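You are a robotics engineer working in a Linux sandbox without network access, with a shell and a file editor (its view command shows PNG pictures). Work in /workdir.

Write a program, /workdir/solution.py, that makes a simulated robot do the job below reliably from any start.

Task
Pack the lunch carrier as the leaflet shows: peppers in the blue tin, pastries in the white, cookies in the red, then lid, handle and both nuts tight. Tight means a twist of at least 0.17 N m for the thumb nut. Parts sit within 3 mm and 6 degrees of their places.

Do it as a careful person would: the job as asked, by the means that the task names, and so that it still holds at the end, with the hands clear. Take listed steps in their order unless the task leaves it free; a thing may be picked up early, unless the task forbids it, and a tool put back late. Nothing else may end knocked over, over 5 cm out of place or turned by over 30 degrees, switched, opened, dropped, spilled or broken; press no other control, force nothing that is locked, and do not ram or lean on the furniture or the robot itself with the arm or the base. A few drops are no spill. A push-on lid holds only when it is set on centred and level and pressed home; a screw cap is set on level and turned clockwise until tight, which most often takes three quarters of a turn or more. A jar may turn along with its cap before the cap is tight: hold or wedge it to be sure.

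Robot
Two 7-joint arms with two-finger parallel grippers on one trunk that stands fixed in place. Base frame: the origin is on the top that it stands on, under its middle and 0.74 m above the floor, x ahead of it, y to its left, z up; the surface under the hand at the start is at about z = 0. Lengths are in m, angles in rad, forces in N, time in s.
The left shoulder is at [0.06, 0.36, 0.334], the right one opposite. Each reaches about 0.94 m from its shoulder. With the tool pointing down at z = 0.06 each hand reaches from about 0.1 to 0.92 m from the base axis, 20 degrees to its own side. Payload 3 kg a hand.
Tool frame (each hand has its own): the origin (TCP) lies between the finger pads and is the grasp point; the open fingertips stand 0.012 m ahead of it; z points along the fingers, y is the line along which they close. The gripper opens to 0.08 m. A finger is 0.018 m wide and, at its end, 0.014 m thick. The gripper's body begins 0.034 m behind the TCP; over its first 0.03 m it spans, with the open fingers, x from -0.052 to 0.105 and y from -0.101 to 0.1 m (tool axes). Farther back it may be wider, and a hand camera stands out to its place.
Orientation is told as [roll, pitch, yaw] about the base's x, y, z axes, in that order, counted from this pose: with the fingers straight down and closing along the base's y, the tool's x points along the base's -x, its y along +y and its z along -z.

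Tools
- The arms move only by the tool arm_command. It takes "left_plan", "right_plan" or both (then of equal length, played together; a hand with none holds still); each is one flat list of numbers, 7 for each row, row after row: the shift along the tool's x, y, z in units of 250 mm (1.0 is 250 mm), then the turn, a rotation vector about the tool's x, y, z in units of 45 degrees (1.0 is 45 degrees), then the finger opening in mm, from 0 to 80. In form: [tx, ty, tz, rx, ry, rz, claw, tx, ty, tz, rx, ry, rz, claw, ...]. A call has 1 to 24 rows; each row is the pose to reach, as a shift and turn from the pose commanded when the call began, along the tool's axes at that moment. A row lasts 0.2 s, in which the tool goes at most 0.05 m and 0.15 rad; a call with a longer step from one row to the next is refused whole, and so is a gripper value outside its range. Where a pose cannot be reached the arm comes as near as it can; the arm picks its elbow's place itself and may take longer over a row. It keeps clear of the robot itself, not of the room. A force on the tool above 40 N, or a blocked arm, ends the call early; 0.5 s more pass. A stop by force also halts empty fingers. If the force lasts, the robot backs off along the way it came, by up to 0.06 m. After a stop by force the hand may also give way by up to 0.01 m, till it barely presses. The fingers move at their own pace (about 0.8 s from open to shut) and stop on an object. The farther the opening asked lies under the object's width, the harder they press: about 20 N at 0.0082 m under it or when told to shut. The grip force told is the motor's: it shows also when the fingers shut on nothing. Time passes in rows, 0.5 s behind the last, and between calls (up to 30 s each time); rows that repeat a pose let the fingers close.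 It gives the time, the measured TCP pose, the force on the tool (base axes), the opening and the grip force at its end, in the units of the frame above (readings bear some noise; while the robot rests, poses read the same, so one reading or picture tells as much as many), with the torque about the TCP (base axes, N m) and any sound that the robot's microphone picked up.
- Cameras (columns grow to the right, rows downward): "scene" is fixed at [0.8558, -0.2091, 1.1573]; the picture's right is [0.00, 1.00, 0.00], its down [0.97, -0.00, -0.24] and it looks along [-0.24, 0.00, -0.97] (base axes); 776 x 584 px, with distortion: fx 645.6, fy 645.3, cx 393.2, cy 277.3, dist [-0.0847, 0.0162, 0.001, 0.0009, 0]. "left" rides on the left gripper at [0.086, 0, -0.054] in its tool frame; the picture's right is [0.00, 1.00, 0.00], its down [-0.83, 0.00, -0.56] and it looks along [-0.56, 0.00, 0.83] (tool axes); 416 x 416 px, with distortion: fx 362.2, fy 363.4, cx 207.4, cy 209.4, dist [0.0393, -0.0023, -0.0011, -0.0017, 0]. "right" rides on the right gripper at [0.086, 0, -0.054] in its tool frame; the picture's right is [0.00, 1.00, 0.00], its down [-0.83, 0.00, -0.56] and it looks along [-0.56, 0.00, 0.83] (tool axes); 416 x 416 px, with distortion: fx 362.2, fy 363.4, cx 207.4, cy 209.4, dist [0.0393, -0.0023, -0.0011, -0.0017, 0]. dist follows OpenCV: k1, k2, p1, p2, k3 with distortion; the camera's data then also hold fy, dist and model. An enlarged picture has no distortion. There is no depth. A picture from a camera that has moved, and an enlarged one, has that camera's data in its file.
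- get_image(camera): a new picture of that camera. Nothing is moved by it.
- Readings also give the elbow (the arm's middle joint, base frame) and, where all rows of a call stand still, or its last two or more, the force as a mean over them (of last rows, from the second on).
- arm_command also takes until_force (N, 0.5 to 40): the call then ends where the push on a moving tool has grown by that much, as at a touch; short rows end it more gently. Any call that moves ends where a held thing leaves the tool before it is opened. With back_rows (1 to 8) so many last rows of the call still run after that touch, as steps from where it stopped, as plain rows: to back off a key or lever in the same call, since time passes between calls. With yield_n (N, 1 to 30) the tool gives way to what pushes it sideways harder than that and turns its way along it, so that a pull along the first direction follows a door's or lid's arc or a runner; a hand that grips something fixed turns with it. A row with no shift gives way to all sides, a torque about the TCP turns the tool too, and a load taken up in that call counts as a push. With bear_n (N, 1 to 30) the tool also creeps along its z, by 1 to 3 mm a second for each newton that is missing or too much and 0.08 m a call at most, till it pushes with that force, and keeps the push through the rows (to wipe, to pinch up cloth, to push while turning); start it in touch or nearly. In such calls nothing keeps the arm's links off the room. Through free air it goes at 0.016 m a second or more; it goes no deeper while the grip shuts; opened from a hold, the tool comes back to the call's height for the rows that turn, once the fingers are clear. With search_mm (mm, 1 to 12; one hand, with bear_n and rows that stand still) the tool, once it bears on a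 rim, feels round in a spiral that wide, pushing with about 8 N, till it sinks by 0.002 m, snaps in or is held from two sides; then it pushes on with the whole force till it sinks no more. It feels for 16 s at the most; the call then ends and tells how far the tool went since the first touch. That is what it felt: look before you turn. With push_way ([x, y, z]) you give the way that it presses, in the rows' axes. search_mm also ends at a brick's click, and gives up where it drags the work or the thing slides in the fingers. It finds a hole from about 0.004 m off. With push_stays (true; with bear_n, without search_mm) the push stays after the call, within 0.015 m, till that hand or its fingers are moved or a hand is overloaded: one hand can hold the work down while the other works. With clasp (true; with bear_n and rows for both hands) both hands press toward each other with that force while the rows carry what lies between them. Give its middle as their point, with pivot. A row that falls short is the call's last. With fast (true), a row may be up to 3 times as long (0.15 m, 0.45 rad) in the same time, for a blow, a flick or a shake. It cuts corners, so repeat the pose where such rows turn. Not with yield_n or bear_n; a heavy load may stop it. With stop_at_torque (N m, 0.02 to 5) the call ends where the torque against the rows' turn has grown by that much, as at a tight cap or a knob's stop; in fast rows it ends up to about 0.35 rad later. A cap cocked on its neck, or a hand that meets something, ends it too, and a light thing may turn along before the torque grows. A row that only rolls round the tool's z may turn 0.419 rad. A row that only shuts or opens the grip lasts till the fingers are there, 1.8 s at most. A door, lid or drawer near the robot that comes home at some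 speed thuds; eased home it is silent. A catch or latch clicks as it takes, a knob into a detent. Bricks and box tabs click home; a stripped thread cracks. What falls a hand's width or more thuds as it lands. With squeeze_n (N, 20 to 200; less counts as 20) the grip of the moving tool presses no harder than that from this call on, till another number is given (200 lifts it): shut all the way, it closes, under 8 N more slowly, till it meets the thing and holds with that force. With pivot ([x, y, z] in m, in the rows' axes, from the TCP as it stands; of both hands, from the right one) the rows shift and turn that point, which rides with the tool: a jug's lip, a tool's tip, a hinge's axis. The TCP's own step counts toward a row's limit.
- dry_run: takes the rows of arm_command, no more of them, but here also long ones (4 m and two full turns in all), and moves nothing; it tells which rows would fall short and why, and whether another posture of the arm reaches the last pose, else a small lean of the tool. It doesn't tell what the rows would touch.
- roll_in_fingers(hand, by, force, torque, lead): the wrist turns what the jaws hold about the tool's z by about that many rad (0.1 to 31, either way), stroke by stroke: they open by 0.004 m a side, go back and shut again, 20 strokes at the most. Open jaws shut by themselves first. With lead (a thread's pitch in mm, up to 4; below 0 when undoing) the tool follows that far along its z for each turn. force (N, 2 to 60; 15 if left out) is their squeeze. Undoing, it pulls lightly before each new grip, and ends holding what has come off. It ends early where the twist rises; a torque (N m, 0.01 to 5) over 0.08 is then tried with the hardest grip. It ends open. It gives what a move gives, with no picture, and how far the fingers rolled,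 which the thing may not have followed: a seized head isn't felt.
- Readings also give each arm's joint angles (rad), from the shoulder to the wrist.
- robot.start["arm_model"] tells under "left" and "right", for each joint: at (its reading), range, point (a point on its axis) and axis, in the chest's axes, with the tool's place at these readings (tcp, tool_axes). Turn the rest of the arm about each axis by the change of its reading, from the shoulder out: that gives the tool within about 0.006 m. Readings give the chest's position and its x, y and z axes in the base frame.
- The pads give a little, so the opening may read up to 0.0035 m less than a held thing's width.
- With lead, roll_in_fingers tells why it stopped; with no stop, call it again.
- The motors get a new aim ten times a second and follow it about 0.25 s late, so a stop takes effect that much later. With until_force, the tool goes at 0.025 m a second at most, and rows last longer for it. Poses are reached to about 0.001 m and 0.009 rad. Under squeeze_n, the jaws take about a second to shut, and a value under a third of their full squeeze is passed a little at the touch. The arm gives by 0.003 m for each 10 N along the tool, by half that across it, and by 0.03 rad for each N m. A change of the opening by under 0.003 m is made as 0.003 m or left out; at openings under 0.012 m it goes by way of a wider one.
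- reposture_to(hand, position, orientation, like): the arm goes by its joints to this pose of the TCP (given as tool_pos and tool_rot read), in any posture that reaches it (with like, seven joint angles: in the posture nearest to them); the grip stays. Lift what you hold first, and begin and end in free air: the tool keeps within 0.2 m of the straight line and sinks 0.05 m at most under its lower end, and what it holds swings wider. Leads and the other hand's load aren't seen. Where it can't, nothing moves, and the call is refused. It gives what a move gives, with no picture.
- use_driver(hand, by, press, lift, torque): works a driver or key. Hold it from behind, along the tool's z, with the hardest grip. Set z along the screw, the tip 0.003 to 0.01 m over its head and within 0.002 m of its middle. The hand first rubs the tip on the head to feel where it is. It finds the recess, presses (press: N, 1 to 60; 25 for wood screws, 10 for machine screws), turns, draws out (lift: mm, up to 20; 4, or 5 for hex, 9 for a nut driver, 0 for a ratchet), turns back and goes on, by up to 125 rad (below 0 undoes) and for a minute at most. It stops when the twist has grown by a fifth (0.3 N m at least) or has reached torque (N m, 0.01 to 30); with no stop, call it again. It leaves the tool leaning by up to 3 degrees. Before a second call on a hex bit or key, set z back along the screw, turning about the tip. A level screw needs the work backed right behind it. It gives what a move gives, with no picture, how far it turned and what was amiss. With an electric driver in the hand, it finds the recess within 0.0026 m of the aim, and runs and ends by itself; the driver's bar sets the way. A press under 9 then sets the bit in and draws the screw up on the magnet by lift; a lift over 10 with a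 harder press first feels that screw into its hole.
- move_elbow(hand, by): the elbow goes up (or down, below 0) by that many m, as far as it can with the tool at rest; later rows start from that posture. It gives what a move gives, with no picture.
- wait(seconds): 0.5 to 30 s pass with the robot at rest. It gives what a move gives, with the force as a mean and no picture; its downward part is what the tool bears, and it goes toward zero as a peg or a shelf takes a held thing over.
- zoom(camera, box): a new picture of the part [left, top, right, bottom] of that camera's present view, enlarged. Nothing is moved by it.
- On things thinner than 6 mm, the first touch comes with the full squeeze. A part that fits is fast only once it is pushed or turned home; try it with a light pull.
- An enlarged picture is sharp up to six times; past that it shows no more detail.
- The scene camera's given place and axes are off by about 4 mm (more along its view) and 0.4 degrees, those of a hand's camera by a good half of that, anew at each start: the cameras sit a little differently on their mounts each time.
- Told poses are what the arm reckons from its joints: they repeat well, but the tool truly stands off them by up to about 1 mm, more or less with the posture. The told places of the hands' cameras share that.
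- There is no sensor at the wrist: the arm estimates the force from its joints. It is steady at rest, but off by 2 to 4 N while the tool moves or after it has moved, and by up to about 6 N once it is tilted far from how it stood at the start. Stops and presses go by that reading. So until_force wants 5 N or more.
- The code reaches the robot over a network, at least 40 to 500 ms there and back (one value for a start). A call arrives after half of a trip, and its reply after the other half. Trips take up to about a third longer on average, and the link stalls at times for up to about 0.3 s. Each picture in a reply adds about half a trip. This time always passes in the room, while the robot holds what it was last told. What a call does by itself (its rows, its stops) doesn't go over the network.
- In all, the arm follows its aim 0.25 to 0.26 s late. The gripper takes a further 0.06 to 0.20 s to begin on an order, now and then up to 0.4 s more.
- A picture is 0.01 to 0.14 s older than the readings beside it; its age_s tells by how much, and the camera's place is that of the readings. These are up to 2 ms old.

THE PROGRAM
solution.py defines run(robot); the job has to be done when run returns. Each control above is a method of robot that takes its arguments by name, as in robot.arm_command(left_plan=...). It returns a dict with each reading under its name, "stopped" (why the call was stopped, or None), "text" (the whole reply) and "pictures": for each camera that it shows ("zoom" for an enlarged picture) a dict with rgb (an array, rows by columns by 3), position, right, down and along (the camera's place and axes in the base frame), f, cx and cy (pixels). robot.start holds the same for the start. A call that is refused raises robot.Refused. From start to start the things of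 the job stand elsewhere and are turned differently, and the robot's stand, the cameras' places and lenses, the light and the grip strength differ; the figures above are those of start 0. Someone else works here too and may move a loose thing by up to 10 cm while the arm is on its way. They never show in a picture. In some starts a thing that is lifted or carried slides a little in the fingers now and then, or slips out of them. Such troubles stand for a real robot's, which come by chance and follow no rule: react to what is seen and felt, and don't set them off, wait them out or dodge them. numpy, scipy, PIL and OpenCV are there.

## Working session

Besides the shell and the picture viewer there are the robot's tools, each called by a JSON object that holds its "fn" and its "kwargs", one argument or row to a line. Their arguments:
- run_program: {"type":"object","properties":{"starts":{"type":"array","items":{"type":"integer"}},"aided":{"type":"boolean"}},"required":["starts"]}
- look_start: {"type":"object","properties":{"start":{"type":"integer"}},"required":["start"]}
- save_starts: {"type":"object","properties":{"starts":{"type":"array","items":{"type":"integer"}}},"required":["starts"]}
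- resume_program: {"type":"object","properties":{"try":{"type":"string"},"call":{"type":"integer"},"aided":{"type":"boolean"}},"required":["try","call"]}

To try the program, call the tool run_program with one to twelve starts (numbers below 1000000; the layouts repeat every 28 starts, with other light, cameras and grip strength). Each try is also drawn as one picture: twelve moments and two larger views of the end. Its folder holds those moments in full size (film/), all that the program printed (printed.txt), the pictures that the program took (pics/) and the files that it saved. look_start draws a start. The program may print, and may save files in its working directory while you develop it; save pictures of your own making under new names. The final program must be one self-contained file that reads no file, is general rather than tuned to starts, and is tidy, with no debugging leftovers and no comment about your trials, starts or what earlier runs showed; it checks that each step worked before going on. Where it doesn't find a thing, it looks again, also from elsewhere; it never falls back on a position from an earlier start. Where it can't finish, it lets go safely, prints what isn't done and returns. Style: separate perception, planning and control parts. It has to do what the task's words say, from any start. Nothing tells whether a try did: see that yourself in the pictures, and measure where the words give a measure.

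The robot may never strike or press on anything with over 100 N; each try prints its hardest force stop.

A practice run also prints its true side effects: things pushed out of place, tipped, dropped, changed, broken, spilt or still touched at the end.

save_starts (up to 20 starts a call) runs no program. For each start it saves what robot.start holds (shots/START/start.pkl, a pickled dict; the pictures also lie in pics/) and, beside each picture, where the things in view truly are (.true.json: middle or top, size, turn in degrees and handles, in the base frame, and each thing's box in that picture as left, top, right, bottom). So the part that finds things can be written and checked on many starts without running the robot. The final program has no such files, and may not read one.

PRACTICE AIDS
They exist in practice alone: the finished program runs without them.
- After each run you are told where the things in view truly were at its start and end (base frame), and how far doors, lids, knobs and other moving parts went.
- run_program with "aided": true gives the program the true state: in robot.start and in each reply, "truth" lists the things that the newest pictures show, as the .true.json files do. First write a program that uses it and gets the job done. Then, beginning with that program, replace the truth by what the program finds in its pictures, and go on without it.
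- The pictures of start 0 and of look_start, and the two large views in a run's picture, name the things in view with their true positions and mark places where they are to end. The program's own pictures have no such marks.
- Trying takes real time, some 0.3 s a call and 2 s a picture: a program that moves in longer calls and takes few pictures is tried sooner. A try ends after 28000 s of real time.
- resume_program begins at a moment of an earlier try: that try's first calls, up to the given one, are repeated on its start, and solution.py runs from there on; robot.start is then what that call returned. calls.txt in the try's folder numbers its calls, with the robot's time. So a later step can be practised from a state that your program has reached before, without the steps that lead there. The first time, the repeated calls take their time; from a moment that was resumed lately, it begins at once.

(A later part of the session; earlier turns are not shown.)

View /workdir/runs/014_start20/fit007_gauge.jpg

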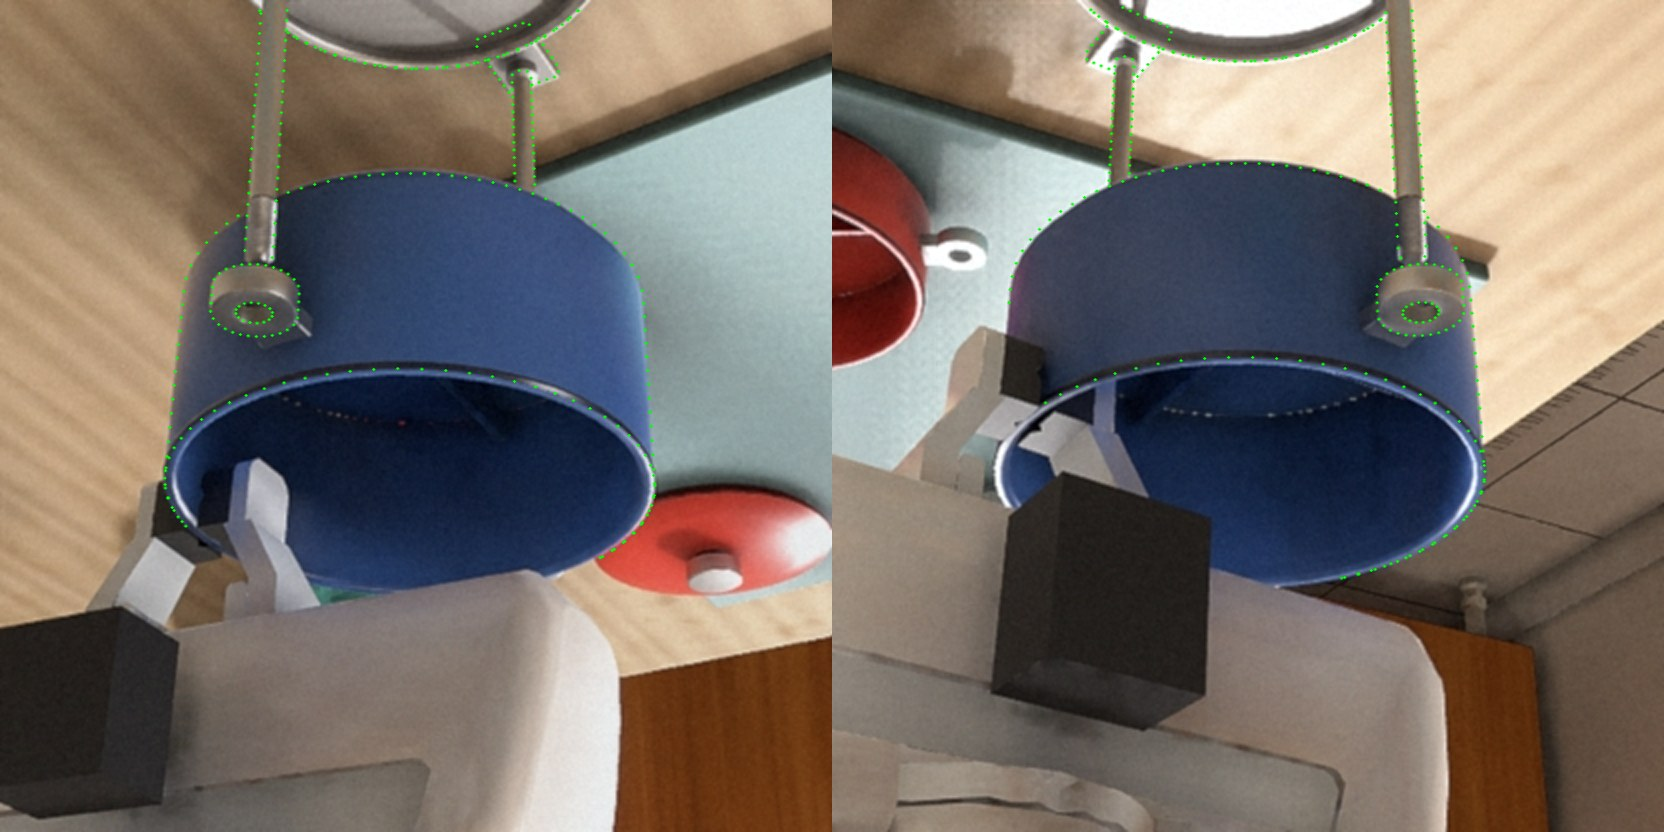

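View /workdir/runs/014_start20/fit009_gauge.jpg

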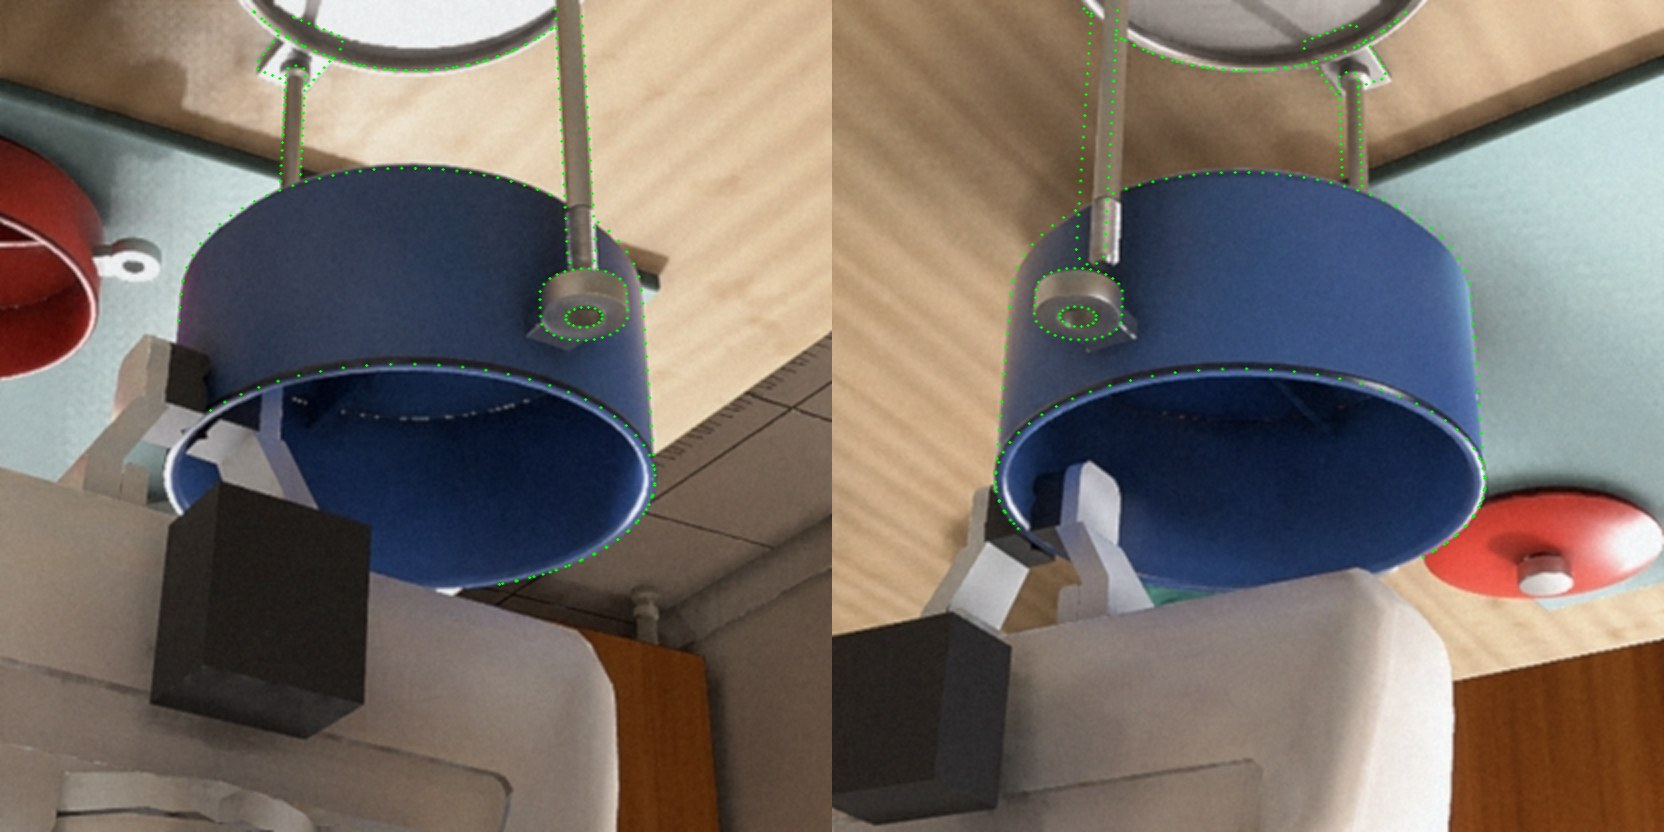

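```bash
cd /workdir; grep -v "    arm" runs/014_start10/log.txt | grep -v "gauge right\|gauge left\|fetch\|\] pick\|\] choose [a-z]\|\] confirm [a-z]" | sed -n '24,200p' | grep -v "^ *File\|^    " | cut -c1-300
```

```text
pepper p=[662.13  50.89   8.  ] yaw=-0.0 tilt=0.0 q=0.45
frame p=[468.68 -80.14  -0.03] yaw=90.0 tilt=0.1 q=0.65 cpu 23.1
[  22   42.5] ===== 1 blue tin (0, 0, 4.5)
[  22   42.5] stack blue tin
[  24   42.5] choose -> right pick [ 672.86 -285.78   59.  ] h45 lean 0 release [524.48 -80.28  55.47] h90 lean 0 gripcost 0.0 cpu 0.3
[  26   61.7]  fit003 pick | blue tin p=[ 635.94 -245.12    8.01] yaw=43.6 tilt=0.0 q=0.54 d=[2.61 1.27 0.01] r=[ 0.   -0.   -1.55] slips  
[  26   61.7]  fit004 pick | blue tin p=[ 635.97 -245.12    8.01] yaw=43.5 tilt=0.0 q=0.54 d=[0.03 0.   0.01] r=[ 0.   -0.   -0.02] slips  
[  30   68.3]  fit005 check_load | blue tin p=[ 637.99 -245.13   34.85] yaw=43.5 tilt=1.6 q=0.79 d=[1.03 0.35 1.57] r=[-0.07 -1.57  0.07] slips  
[  30   68.3] lower right blue tin 
[  32   71.5]  fit006 gauge | blue tin p=[469.33 -81.82 175.43] yaw=89.7 tilt=1.0 q=0.73 d=[-0.52 -1.73 -2.79] r=[-0.86 -0.53  0.03] | frame p=[468.32 -78.32  -0.  ] yaw=89.8 tilt=0.1 q=0.65 d=[-0.42  1.82  0.03] r=[ 0.   -0.04 -0.19] slips  
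[  32   71.5] gauge -> load in tool [ 1.01 54.58 52.62] nominal [ 0.  55.8 51. ] rot [ 1.55 -0.01  0.08] cpu 0.1
[  38   77.9]  fit007 gauge | blue tin p=[467.96 -76.87 132.5 ] yaw=90.1 tilt=0.3 q=0.76 d=[-0.05  1.8   0.59] r=[-0.47 -0.05  0.44] | frame p=[469.09 -78.29  -0.09] yaw=90.0 tilt=0.1 q=0.57 d=[ 0.71  0.04 -0.06] r=[-0.01 -0.05  0.25] slips [[-0.5, -0.1], [0.3, -0.6]] 
[  38   77.9] gauge -> load in tool [-0.41 54.61 52.04] nominal [ 0.  55.8 51. ] rot [ 1.6   0.47 -0.35] cpu 0.2
[  43   82.6]  fit008 gauge | blue tin p=[468.72 -78.27 113.74] yaw=90.2 tilt=0.2 q=0.78 d=[-0.17 -0.52 -1.1 ] r=[-0.04  0.15  0.2 ] | frame p=[470.25 -76.83  -0.05] yaw=90.0 tilt=0.1 q=0.57 d=[ 1.1   1.51 -0.02] r=[-0.04 -0.04 -0.07] slips  
[  43   82.6] gauge -> load in tool [ 0.16 54.87 53.14] nominal [ 0.  55.8 51. ] rot [ 1.45  0.51 -0.55] cpu 0.1
[  49   94.6]  fit009 confirm | blue tin p=[468.75 -77.72   4.01] yaw=90.1 tilt=0.1 q=0.72 d=[-1.41 -0.81 -0.46] r=[-0.08  0.1   0.08] | frame p=[469.22 -77.95  -0.03] yaw=90.0 tilt=0.2 q=0.54 d=[-1.18 -1.15 -0.  ] r=[ 0.02 -0.12  0.01] slips [[0.3, -0.3], [-0.7, 0.1]] 
[  49   94.6] confirm -> rel [0.24 0.47 4.04] want (0, 0, 4.5) error 0.7 mm 0.1 deg cpu 0.2
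[  49   94.6] packed blue tin
[  49   94.6] ===== 2 pepper (22.5, 22.5, 3.0)
[  49   94.6] fill pepper
[  52   98.0] choose -> left pick [663.74  44.9   41.  ] h-75 lean 13 release [450.68 -59.65  40.05] h-45 lean 13 gripcost 0.0 cpu 0.5
[  54  101.5]  fit010 pick | pepper p=[661.05  51.89   8.01] yaw=-75.0 tilt=0.0 q=0.65 d=[-1.08  1.01  0.01] r=[ 0. -0. -0.] slips  
[  54  101.5]  fit011 pick | pepper p=[661.05  51.9    8.01] yaw=-75.0 tilt=0.0 q=0.65 d=[-0.    0.    0.01] r=[ 0. -0. -0.] slips  
[  58  107.7]  fit012 check_load | pepper p=[660.86  51.26  33.35] yaw=-75.0 tilt=2.1 q=0.70 d=[-0.69 -1.17  0.23] r=[ 0.73 -2.1  -0.01] slips  
[  61  110.5]  fit013 gauge | pepper p=[445.52 -55.48 179.97] yaw=-44.8 tilt=0.6 q=0.73 d=[-0.98  0.09  0.62] r=[-0.15 -0.05  0.  ] | blue tin p=[468.75 -80.95   4.12] yaw=89.9 tilt=0.1 q=0.73 d=[-0.   -3.24  0.11] r=[ 0.01  0.   -0.11] slips [[0.3, -0.1], [-0.5, -0.1]] 
[  61  110.5] gauge -> load in tool [-1.97 -0.98 32.14] nominal [-1.38  0.   33.55] rot [-1.87 -0.1  -0.48] cpu 0.1
[  68  119.0]  fit014 confirm | pepper p=[446.62 -57.99   7.15] yaw=-44.3 tilt=0.1 q=0.66 d=[0.34 0.45 0.09] r=[-0.02 -0.02  0.74] | blue tin p=[469.2  -80.21   4.9 ] yaw=89.8 tilt=0.1 q=0.65 d=[0.42 0.8  0.89] r=[-0.07 -0.04 -0.1 ] slips  
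[  68  119.0] confirm -> rel [22.16 22.65  3.09] want (22.5, 22.5, 3.0) error 0.4 mm 0.1 deg cpu 0.1
[  68  119.0] packed pepper
[  68  119.0] ===== 3 pepper (-22.5, -22.5, 3.0)
[  68  119.0] fill pepper
[  71  122.5] choose -> left pick [651.36 153.76  41.  ] h-90 lean 13 release [487.32 -98.4   39.96] h135 lean 13 gripcost 0.0 cpu 0.6
[  73  125.4]  fit015 pick | pepper p=[649.45 161.2    8.01] yaw=-90.0 tilt=0.0 q=0.63 d=[-1.91  1.24  0.01] r=[ 0. -0. -0.] slips  
[  73  125.4]  fit016 pick | pepper p=[649.45 161.2    8.01] yaw=-90.0 tilt=0.0 q=0.63 d=[-0.   -0.    0.01] r=[ 0. -0. -0.] slips  
[  77  131.7]  fit017 check_load | pepper p=[648.97 160.27  32.82] yaw=-89.9 tilt=1.3 q=0.71 d=[-0.99 -1.29 -0.09] r=[ 0.17 -1.33 -0.  ] slips  
[  80  136.8]  fit018 gauge | pepper p=[ 491.05 -104.6   180.  ] yaw=134.9 tilt=1.4 q=0.70 d=[ 0.54 -1.89  0.46] r=[-1.19  0.4  -0.01] | blue tin p=[468.49 -79.96   4.19] yaw=90.3 tilt=0.1 q=0.69 d=[-0.7   0.22  0.18] r=[0.03 0.01 0.45] slips [[-1.0, 0.1], [-0.1, -1.0]] 
[  80  136.8] gauge -> load in tool [-0.63  0.92 33.53] nominal [-1.38  0.   33.55] rot [-2.55  0.43 -0.33] cpu 0.1
[  87  146.8]  fit019 confirm | pepper p=[ 492.51 -101.83    7.  ] yaw=135.1 tilt=0.1 q=0.64 d=[1.41 0.52 0.05] r=[ 0.01  0.01 -0.15] | blue tin p=[470.68 -78.17   4.98] yaw=89.1 tilt=0.1 q=0.60 d=[2.2  1.74 0.98] r=[ 0.06  0.02 -1.14] slips  
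[  87  146.8] confirm -> rel [-23.33 -22.18   3.05] want (-22.5, -22.5, 3.0) error 0.9 mm 0.1 deg cpu 0.1
[  87  146.8] packed pepper
[  87  146.8] ===== 4 pepper (-22.5, 22.5, 3.0)
[  87  146.8] fill pepper
[  90  150.4] choose -> left pick [540.88 309.82  41.  ] h-150 lean 13 release [452.35 -96.04  40.02] h-136 lean 13 gripcost 2 cpu 0.6
[  92  154.2]  fit020 pick | pepper p=[533.33 308.54   8.01] yaw=30.0 tilt=0.0 q=0.63 d=[-2.18  1.82  0.01] r=[-0.  0. -0.] slips  
[  92  154.2]  fit021 pick | pepper p=[533.34 308.54   8.01] yaw=30.0 tilt=0.0 q=0.63 d=[0.   0.   0.01] r=[-0.  0. -0.] slips  
[  96  160.3]  fit022 check_load | pepper p=[532.44 308.32  33.61] yaw=30.0 tilt=0.6 q=0.70 d=[-0.28  0.21  0.9 ] r=[-0.27 -0.58 -0.  ] slips  
[  99  163.7]  fit023 gauge | pepper p=[447.16 -99.46 178.96] yaw=43.9 tilt=0.3 q=0.71 d=[-0.63  0.91  0.21] r=[ 0.12  0.03 -0.  ] | blue tin p=[469.24 -79.83   4.09] yaw=89.6 tilt=0.1 q=0.74 d=[-1.42 -1.69  0.09] r=[0.03 0.01 0.47] slips [[-0.1, -0.2], [0.4, -0.7]] 
[  99  163.7] gauge -> load in tool [ 1.06 -1.21 32.9 ] nominal [ 1.38  0.   33.55] rot [-0.5   0.44  0.21] cpu 0.2
[ 104  171.6]  fit024 confirm | pepper p=[ 447.35 -102.09    7.08] yaw=44.3 tilt=0.1 q=0.69 d=[0.75 0.09 0.05] r=[ 0.   -0.   -0.27] | blue tin p=[469.78 -79.23   4.13] yaw=89.9 tilt=0.1 q=0.77 d=[0.54 0.61 0.12] r=[-0.   -0.    0.26] slips  
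[ 104  171.6] confirm -> rel [-22.91  22.38   3.05] want (-22.5, 22.5, 3.0) error 0.4 mm 0.1 deg cpu 0.1
[ 104  171.6] packed pepper
[ 104  171.6] ===== 5 pepper (22.5, -22.5, 3.0)
[ 104  171.6] fill pepper
[ 106  171.6] choose -> left pick [636.78 319.7   41.  ] h-120 lean 13 release [488.   -61.18  39.99] h-135 lean 13 gripcost 0.0 cpu 0.5
[ 108  176.2]  fit025 pick | pepper p=[636.69 326.44   8.01] yaw=-120.0 tilt=0.0 q=0.62 d=[-3.19  1.37  0.01] r=[-0. -0. -0.] slips  
[ 108  176.2]  fit026 pick | pepper p=[636.69 326.42   8.01] yaw=-120.0 tilt=0.0 q=0.62 d=[ 0.   -0.01  0.01] r=[-0. -0. -0.] slips  
[ 112  181.8]  fit027 check_load | pepper p=[635.52 326.61  33.3 ] yaw=-120.0 tilt=0.5 q=0.76 d=[-0.98  0.26  0.1 ] r=[-0.2  -0.45  0.  ] slips  
[ 115  185.2]  fit028 gauge | pepper p=[494.22 -58.06 179.23] yaw=-134.9 tilt=2.5 q=0.73 d=[1.94 0.82 0.4 ] r=[-2.48  0.22  0.04] | blue tin p=[469.64 -80.86   4.13] yaw=89.4 tilt=0.1 q=0.72 d=[-0.13 -1.64  0.12] r=[ 0.01  0.01 -0.43] slips [[-0.7, -0.4], [0.3, -0.2]] 
[ 115  185.2] gauge -> load in tool [-0.86  0.73 33.05] nominal [-1.38  0.   33.55] rot [-2.31 -2.16 -0.48] cpu 0.2
[ 122  195.0]  fit029 confirm | pepper p=[491.58 -58.55   7.05] yaw=-134.4 tilt=0.1 q=0.70 d=[-0.78  0.03  0.06] r=[-0.01  0.01  1.16] | blue tin p=[468.94 -79.16   4.95] yaw=89.3 tilt=0.1 q=0.59 d=[-0.68  1.73  0.94] r=[-0.04  0.04 -0.17] slips  
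[ 122  195.0] confirm -> rel [ 20.9  -22.37   3.06] want (22.5, -22.5, 3.0) error 1.6 mm 0.1 deg cpu 0.1
[ 122  195.0] packed pepper
[ 122  195.0] ===== 6 white tin (0, 0, 55.5)
[ 122  195.0] stack white tin
[ 125  198.0] choose -> right pick [ 639.87 -467.55   47.  ] h147 lean 0 release [525.18 -80.38  94.47] h89 lean 0 gripcost 0.0 cpu 0.4
[ 127  200.9]  fit030 pick | white tin p=[ 609.02 -513.2     8.01] yaw=146.1 tilt=0.0 q=0.48 d=[-0.65  1.27  0.01] r=[ 0.   -0.   -1.16] slips  
[ 127  200.9]  fit031 pick | white tin p=[ 609.04 -513.25    8.01] yaw=146.1 tilt=0.0 q=0.48 d=[ 0.02 -0.05  0.01] r=[ 0.   -0.    0.03] slips  
[ 131  207.2]  fit032 check_load | white tin p=[ 608.07 -510.9    34.69] yaw=146.2 tilt=1.4 q=0.85 d=[-1.9   0.72  1.95] r=[ 0.9  -0.73  0.07] slips  
[ 131  207.2] lower right white tin 
[ 133  210.8]  fit033 gauge | white tin p=[469.48 -80.39 176.13] yaw=89.5 tilt=0.3 q=0.62 d=[ 1.62 -0.49 -3.45] r=[-0.    0.43  0.3 ] | blue tin p=[470.11 -78.     3.99] yaw=89.6 tilt=0.1 q=0.72 d=[ 1.18  1.16 -0.02] r=[-0.   0.   0.3] slips  
[ 133  210.8] gauge -> load in tool [-1.83 54.01 40.81] nominal [ 0.  55.8 39. ] rot [ 0.9  -0.17 -0.37] cpu 0.1
[ 139  217.3]  fit034 gauge | white tin p=[470.3  -78.41 143.4 ] yaw=89.0 tilt=1.8 q=0.56 d=[-0.86 -0.85 -0.75] r=[ 0.97 -1.07 -0.53] | frame p=[469.15 -78.39  -0.02] yaw=90.1 tilt=0.1 q=0.71 d=[-1.44 -0.13  0.02] r=[-0.02 -0.    0.58] slips [[0.3, -0.2], [-0.5, 0.3]] 
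[ 139  217.3] gauge -> load in tool [-1.54 54.22 41.54] nominal [ 0.  55.8 39. ] rot [ 1.96 -1.15  0.16] cpu 0.2
[ 144  222.1]  fit035 gauge | white tin p=[468.9  -79.2  127.76] yaw=89.6 tilt=0.9 q=0.60 d=[-0.38 -0.42  0.53] r=[-0.61 -0.9  -0.19] | frame p=[470.18 -73.56  -0.03] yaw=94.0 tilt=0.1 q=0.73 d=[1.03 4.81 0.  ] r=[ 0.01 -0.01  3.93] slips  
[ 144  222.1] gauge -> load in tool [-0.75 54.08 41.02] nominal [ 0.  55.8 39. ] rot [ 2.86 -0.55  0.37] cpu 0.1
[ 149  227.5]  fit036 gauge | white tin p=[469.52 -73.24 144.05] yaw=93.9 tilt=1.0 q=0.56 d=[ 0.21  0.03 -0.15] r=[0.04 1.29 0.21] | frame p=[470.94 -73.64  -0.03] yaw=94.6 tilt=0.1 q=0.53 d=[ 0.75 -0.08  0.01] r=[ 0.   -0.01  0.58] slips [[-0.1, 0.6], [-0.4, -0.4]] 
[ 149  227.5] gauge -> load in tool [-0.84 54.63 41.19] nominal [ 0.  55.8 39. ] rot [ 1.58 -0.67  0.15] cpu 0.2
[ 154  232.3]  fit037 gauge | white tin p=[469.62 -73.09 135.2 ] yaw=94.8 tilt=2.1 q=0.60 d=[-0.46 -0.26 -0.02] r=[ 0.49  2.01 -0.28] | frame p=[470.45 -75.25  -0.03] yaw=95.7 tilt=0.1 q=0.55 d=[-0.47 -1.62  0.  ] r=[0.   0.01 1.09] slips  
[ 154  232.3] gauge -> load in tool [-1.03 56.27 41.22] nominal [ 0.  55.8 39. ] rot [-0.38 -1.35  0.41] cpu 0.1
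[ 161  239.6]  fit038 gauge | white tin p=[471.88 -74.31 143.86] yaw=96.1 tilt=1.4 q=0.56 d=[0.55 0.36 0.05] r=[ 0.16 -1.23  0.12] | frame p=[470.91 -73.26  -0.04] yaw=94.6 tilt=0.1 q=0.52 d=[ 0.45  1.98 -0.01] r=[ 0.01 -0.   -1.03] slips [[-0.2, -0.1], [-0.0, 0.2]] 
[ 161  239.6] gauge -> load in tool [-1.34 54.94 41.17] nominal [ 0.  55.8 39. ] rot [ 0.86 -1.37  0.31] cpu 0.2
[ 166  244.4]  fit039 gauge | white tin p=[471.51 -73.74 136.29] yaw=94.6 tilt=1.0 q=0.59 d=[-0.31 -0.42  1.14] r=[ 0.3  -0.99 -0.05] | frame p=[468.32 -70.06  -0.03] yaw=94.5 tilt=0.1 q=0.72 d=[-2.61  3.19 -0.  ] r=[ 0.01 -0.01 -0.13] slips  
[ 166  244.4] gauge -> load in tool [-1.05 54.7  40.03] nominal [ 0.  55.8 39. ] rot [ 1.87 -1.59  0.36] cpu 0.1
[ 167  245.9] MISHAP in lower the white tin does not go on
[ 167  245.9] Traceback (most recent call last):
<run_path>.Mishap: the white tin does not go on

[ 167  245.9] end
```

```bash
cd /workdir; sed -n '/===== 2/,/===== 3/p' runs/014_start26/log.txt | grep "    arm" | cut -c1-200; sed -n '/===== 1/,/===== 2/p' runs/014_start26/log.txt | grep "    arm" | tail -6| cut -c1-200;  grep -A22 "survey ->" runs/014_start25/log.txt; grep calibrate runs/014*/log.txt | cut -c1-300
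```

```text
[  51   95.4]     arm {'right_plan': 7} r [ 592.4 -395.7  363.3] F[-1.5 -0.6 -0.5] Tz-0.3 w20.7/0.1  
[  54   97.7]     arm {'left_plan': 7} l [644.2 -48.4  87.6] F[-0.8  0.9  1.3] Tz-0.17 w52.1/0.0  
[  56  100.3]     arm {'left_plan': 3, 'until_force': 6.0} l [644.1 -46.8  39.8] F[-0.2  1.3  1.5] Tz-0.13 w52.1/0.0  
[  57  101.9]     arm {'left_plan': 1, 'squeeze_n': 20} l [644.  -46.8  39.9] F[-0.1  1.6  1.7] Tz-0.15 w37.0/13.5  
[  58  102.9]     arm {'left_plan': 2} l [644.  -46.9  64.4] F[-1.1  0.7 -1.7] Tz-0.15 w37.0/13.4  
[  60  106.2]     arm {'left_plan': 12} l [ 440.3 -147.5  213.3] F[ 0.1  2.4 -1.4] Tz-0.09 w37.0/14.2  
[  63  108.0]     arm {'left_plan': 4} l [ 442.1 -149.4   94.5] F[0.1 0.8 0.2] Tz-0.1 w37.0/13.8  
[  64  108.8]     arm {'left_plan': 1} l [ 441.5 -149.7   94.6] F[-0.4  0.6 -0.3] Tz-0.24 w37.0/13.8  
[  65  109.6]     arm {'left_plan': 1} l [ 441.9 -149.7   94.7] F[-0.1  1.3 -2. ] Tz-0.13 w37.0/13.8  
[  66  111.2]     arm {'left_plan': 2, 'until_force': 6.0} l [ 440.6 -148.9   71.4] F[-0.1 -0.9  0.6] Tz-0.1 w37.0/13.6  
[  67  112.5]     arm {'left_plan': 1} l [ 440.7 -148.9   71.1] F[-0.2 -0.3  0.9] Tz-0.08 w42.0/0.1  
[  68  113.7]     arm {'left_plan': 3} l [ 440.8 -148.1  204. ] F[ 0.7  0.9 -0.5] Tz-0.13 w42.0/0.1  
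[  42   80.8]     arm {'right_plan': 1} r [ 514.8 -166.6  178.9] F[-0.2  0.6 -1.4] Tz0.05 w3.6/29.9  
[  43   82.0]     arm {'right_plan': 1, 'until_force': 6.0} r [ 515.  -167.8  164.4] F[ 0.3 -0.2 -1. ] Tz0.03 w3.6/30.2  
[  45   87.7]     arm {'right_plan': 6, 'until_force': 10} r [ 515.7 -167.5   55.3] F[-0.3  0.8  1.2] Tz-0.04 w3.6/29.9 l changed by as much as was asked; the commanded pose now lies on the row's line
[  46   88.6]     arm {'right_plan': 1} r [ 515.6 -167.5   55.3] F[-0.1  0.7  0.8] Tz-0.06 w20.7/0.0  
[  47   90.0]     arm {'right_plan': 4} r [ 514.9 -167.9  203.8] F[ 0.9  0.2 -0.6] Tz-0.06 w20.7/0.0  
[  49   92.6]     arm {'left_plan': 9} l [590.3  61.4 364. ] F[-0.4 -0.1  0.9] Tz0.06 w80.0/0.1  
[  32   69.8] survey -> 
food mat p=[519.36 100.32  -0.02] yaw=0.1 tilt=0.0 q=0.66
tin mat p=[ 516.97 -476.25   -0.  ] yaw=0.2 tilt=0.0 q=0.60
leaflet p=[316.43  85.68   0.  ] yaw=7.5 tilt=0.0 q=0.51
lid p=[ 383.85 -622.58    8.  ] yaw=0.0 tilt=0.0 q=0.87
cookie p=[427.95 274.93   4.93] yaw=2.2 tilt=19.9 q=0.85
pastry p=[546.32 -37.87   8.  ] yaw=0.0 tilt=0.0 q=0.84
cookie p=[476.89 -18.9    8.  ] yaw=-0.0 tilt=0.0 q=0.83
cookie p=[477.13  58.24   8.  ] yaw=-0.0 tilt=0.0 q=0.82
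pastry p=[561.37  95.55   8.  ] yaw=-0.0 tilt=0.0 q=0.81
cookie p=[641.56 280.39   2.79] yaw=-0.1 tilt=16.1 q=0.79
red tin p=[ 361.54 -360.87    7.61] yaw=94.6 tilt=10.2 q=0.77
handle p=[406.74  60.31   8.  ] yaw=90.1 tilt=0.0 q=0.71
nut p=[536.83 180.8    8.  ] yaw=0.0 tilt=0.0 q=0.70
blue tin p=[ 593.76 -380.44    7.99] yaw=90.0 tilt=0.0 q=0.66
nut p=[558.86 254.72   8.  ] yaw=-0.0 tilt=0.0 q=0.64
white tin p=[ 656.75 -596.75    8.  ] yaw=107.2 tilt=0.0 q=0.60
pepper p=[642.31  -2.67   8.  ] yaw=-0.0 tilt=0.0 q=0.51
pepper p=[604.95 195.75   8.  ] yaw=-0.0 tilt=0.0 q=0.50
pepper p=[627.89  58.79   8.  ] yaw=-0.0 tilt=0.0 q=0.41
frame p=[ 528.93 -173.39   -0.06] yaw=158.1 tilt=0.1 q=0.64 cpu 54.3
[  32   69.8] ===== 1 blue tin (0, 0, 4.5)
[  32   69.8] stack blue tin
runs/014_start10/log.txt:[  15   26.5]  fit001 calibrate | frame p=[469.24 -81.15  -0.  ] yaw=89.3 tilt=0.2 q=0.61 d=[ 1.55  0.26 -0.  ] r=[ 0.16 -0.04 -0.87] slips [[-0.3, 1.1], [0.7, -0.4], [-0.8, -0.5]] ('mount', array([-0.1 ,  3.37,  1.68]), array([0.1 , 0.08, 0.28]))
runs/014_start10/log.txt:[  22   42.5]  fit002 calibrate | frame p=[468.68 -80.14  -0.03] yaw=90.0 tilt=0.1 q=0.65 d=[-0.51  1.05 -0.03] r=[-0.04  0.03  0.65] slips [[0.1, 0.6], [-0.1, -0.3], [0.1, 0.3]] ('mount', array([ 0.08,  0.3 , -3.35]), array([ 0.15, -0.02,  0.06]))
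runs/014_start20/log.txt:[  16   28.6]  fit001 calibrate | frame p=[ 463.75 -196.47   -0.03] yaw=87.9 tilt=0.1 q=0.61 d=[ 0.41  2.35 -0.03] r=[ 0.07 -0.01  0.07] slips [[0.0, 0.1], [0.1, 0.2], [-0.1, -0.0]] ('mount', array([ 1.29,  2.01, -2.17]), array([ 0.27, -0.06, -0.09]))
runs/014_start20/log.txt:[  23   44.4]  fit002 calibrate | frame p=[ 464.78 -196.73   -0.07] yaw=87.7 tilt=0.1 q=0.68 d=[ 1.02 -0.28 -0.04] r=[ 0.02 -0.01 -0.2 ] slips [[0.1, 0.1], [-0.0, -0.1], [-0.2, -0.3]] ('mount', array([-0.27,  0.43, -4.84]), array([-0.11,  0.12,  0.06]))
runs/014_start25/log.txt:[  16   30.4]  fit001 calibrate | frame p=[ 529.65 -174.     -0.04] yaw=158.4 tilt=0.1 q=0.64 d=[ 1.87  0.73 -0.04] r=[0.03 0.05 0.14] slips [[0.0, 0.2], [-0.1, -0.1], [-0.1, 0.1]] ('mount', array([-0.35,  2.17, -3.1 ]), array([0.27, 0.08, 0.07]))
runs/014_start25/log.txt:[  23   44.5]  fit002 calibrate | frame p=[ 529.87 -173.73   -0.06] yaw=158.4 tilt=0.1 q=0.64 d=[ 0.24  0.19 -0.02] r=[0.07 0.01 0.06] slips [[-0.1, 0.4], [-0.2, -0.2], [-0.2, 0.3]] ('mount', array([-0.1 ,  3.52, -0.47]), array([0.24, 0.26, 0.09]))
runs/014_start26/log.txt:[  16   29.3]  fit001 calibrate | frame p=[ 459.86 -168.14   -0.02] yaw=91.5 tilt=0.0 q=0.63 d=[ 2.12  1.59 -0.02] r=[ 0.02 -0.01  0.25] slips [[-0.3, 0.2], [0.2, 0.1], [-0.1, 0.1]] ('mount', array([ 2.86,  0.88, -2.17]), array([ 0.18,  0.11, -0.07]))
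runs/014_start26/log.txt:[  23   43.9]  fit002 calibrate | frame p=[ 459.23 -167.36   -0.05] yaw=91.4 tilt=0.0 q=0.68 d=[-0.67  0.82 -0.03] r=[-0.03 -0.02 -0.05] slips [[0.3, 0.3], [-0.4, -0.3], [0.1, -0.1]] ('mount', array([-0.38,  0.99, -2.7 ]), array([-0.08,  0.17,  0.02]))
```

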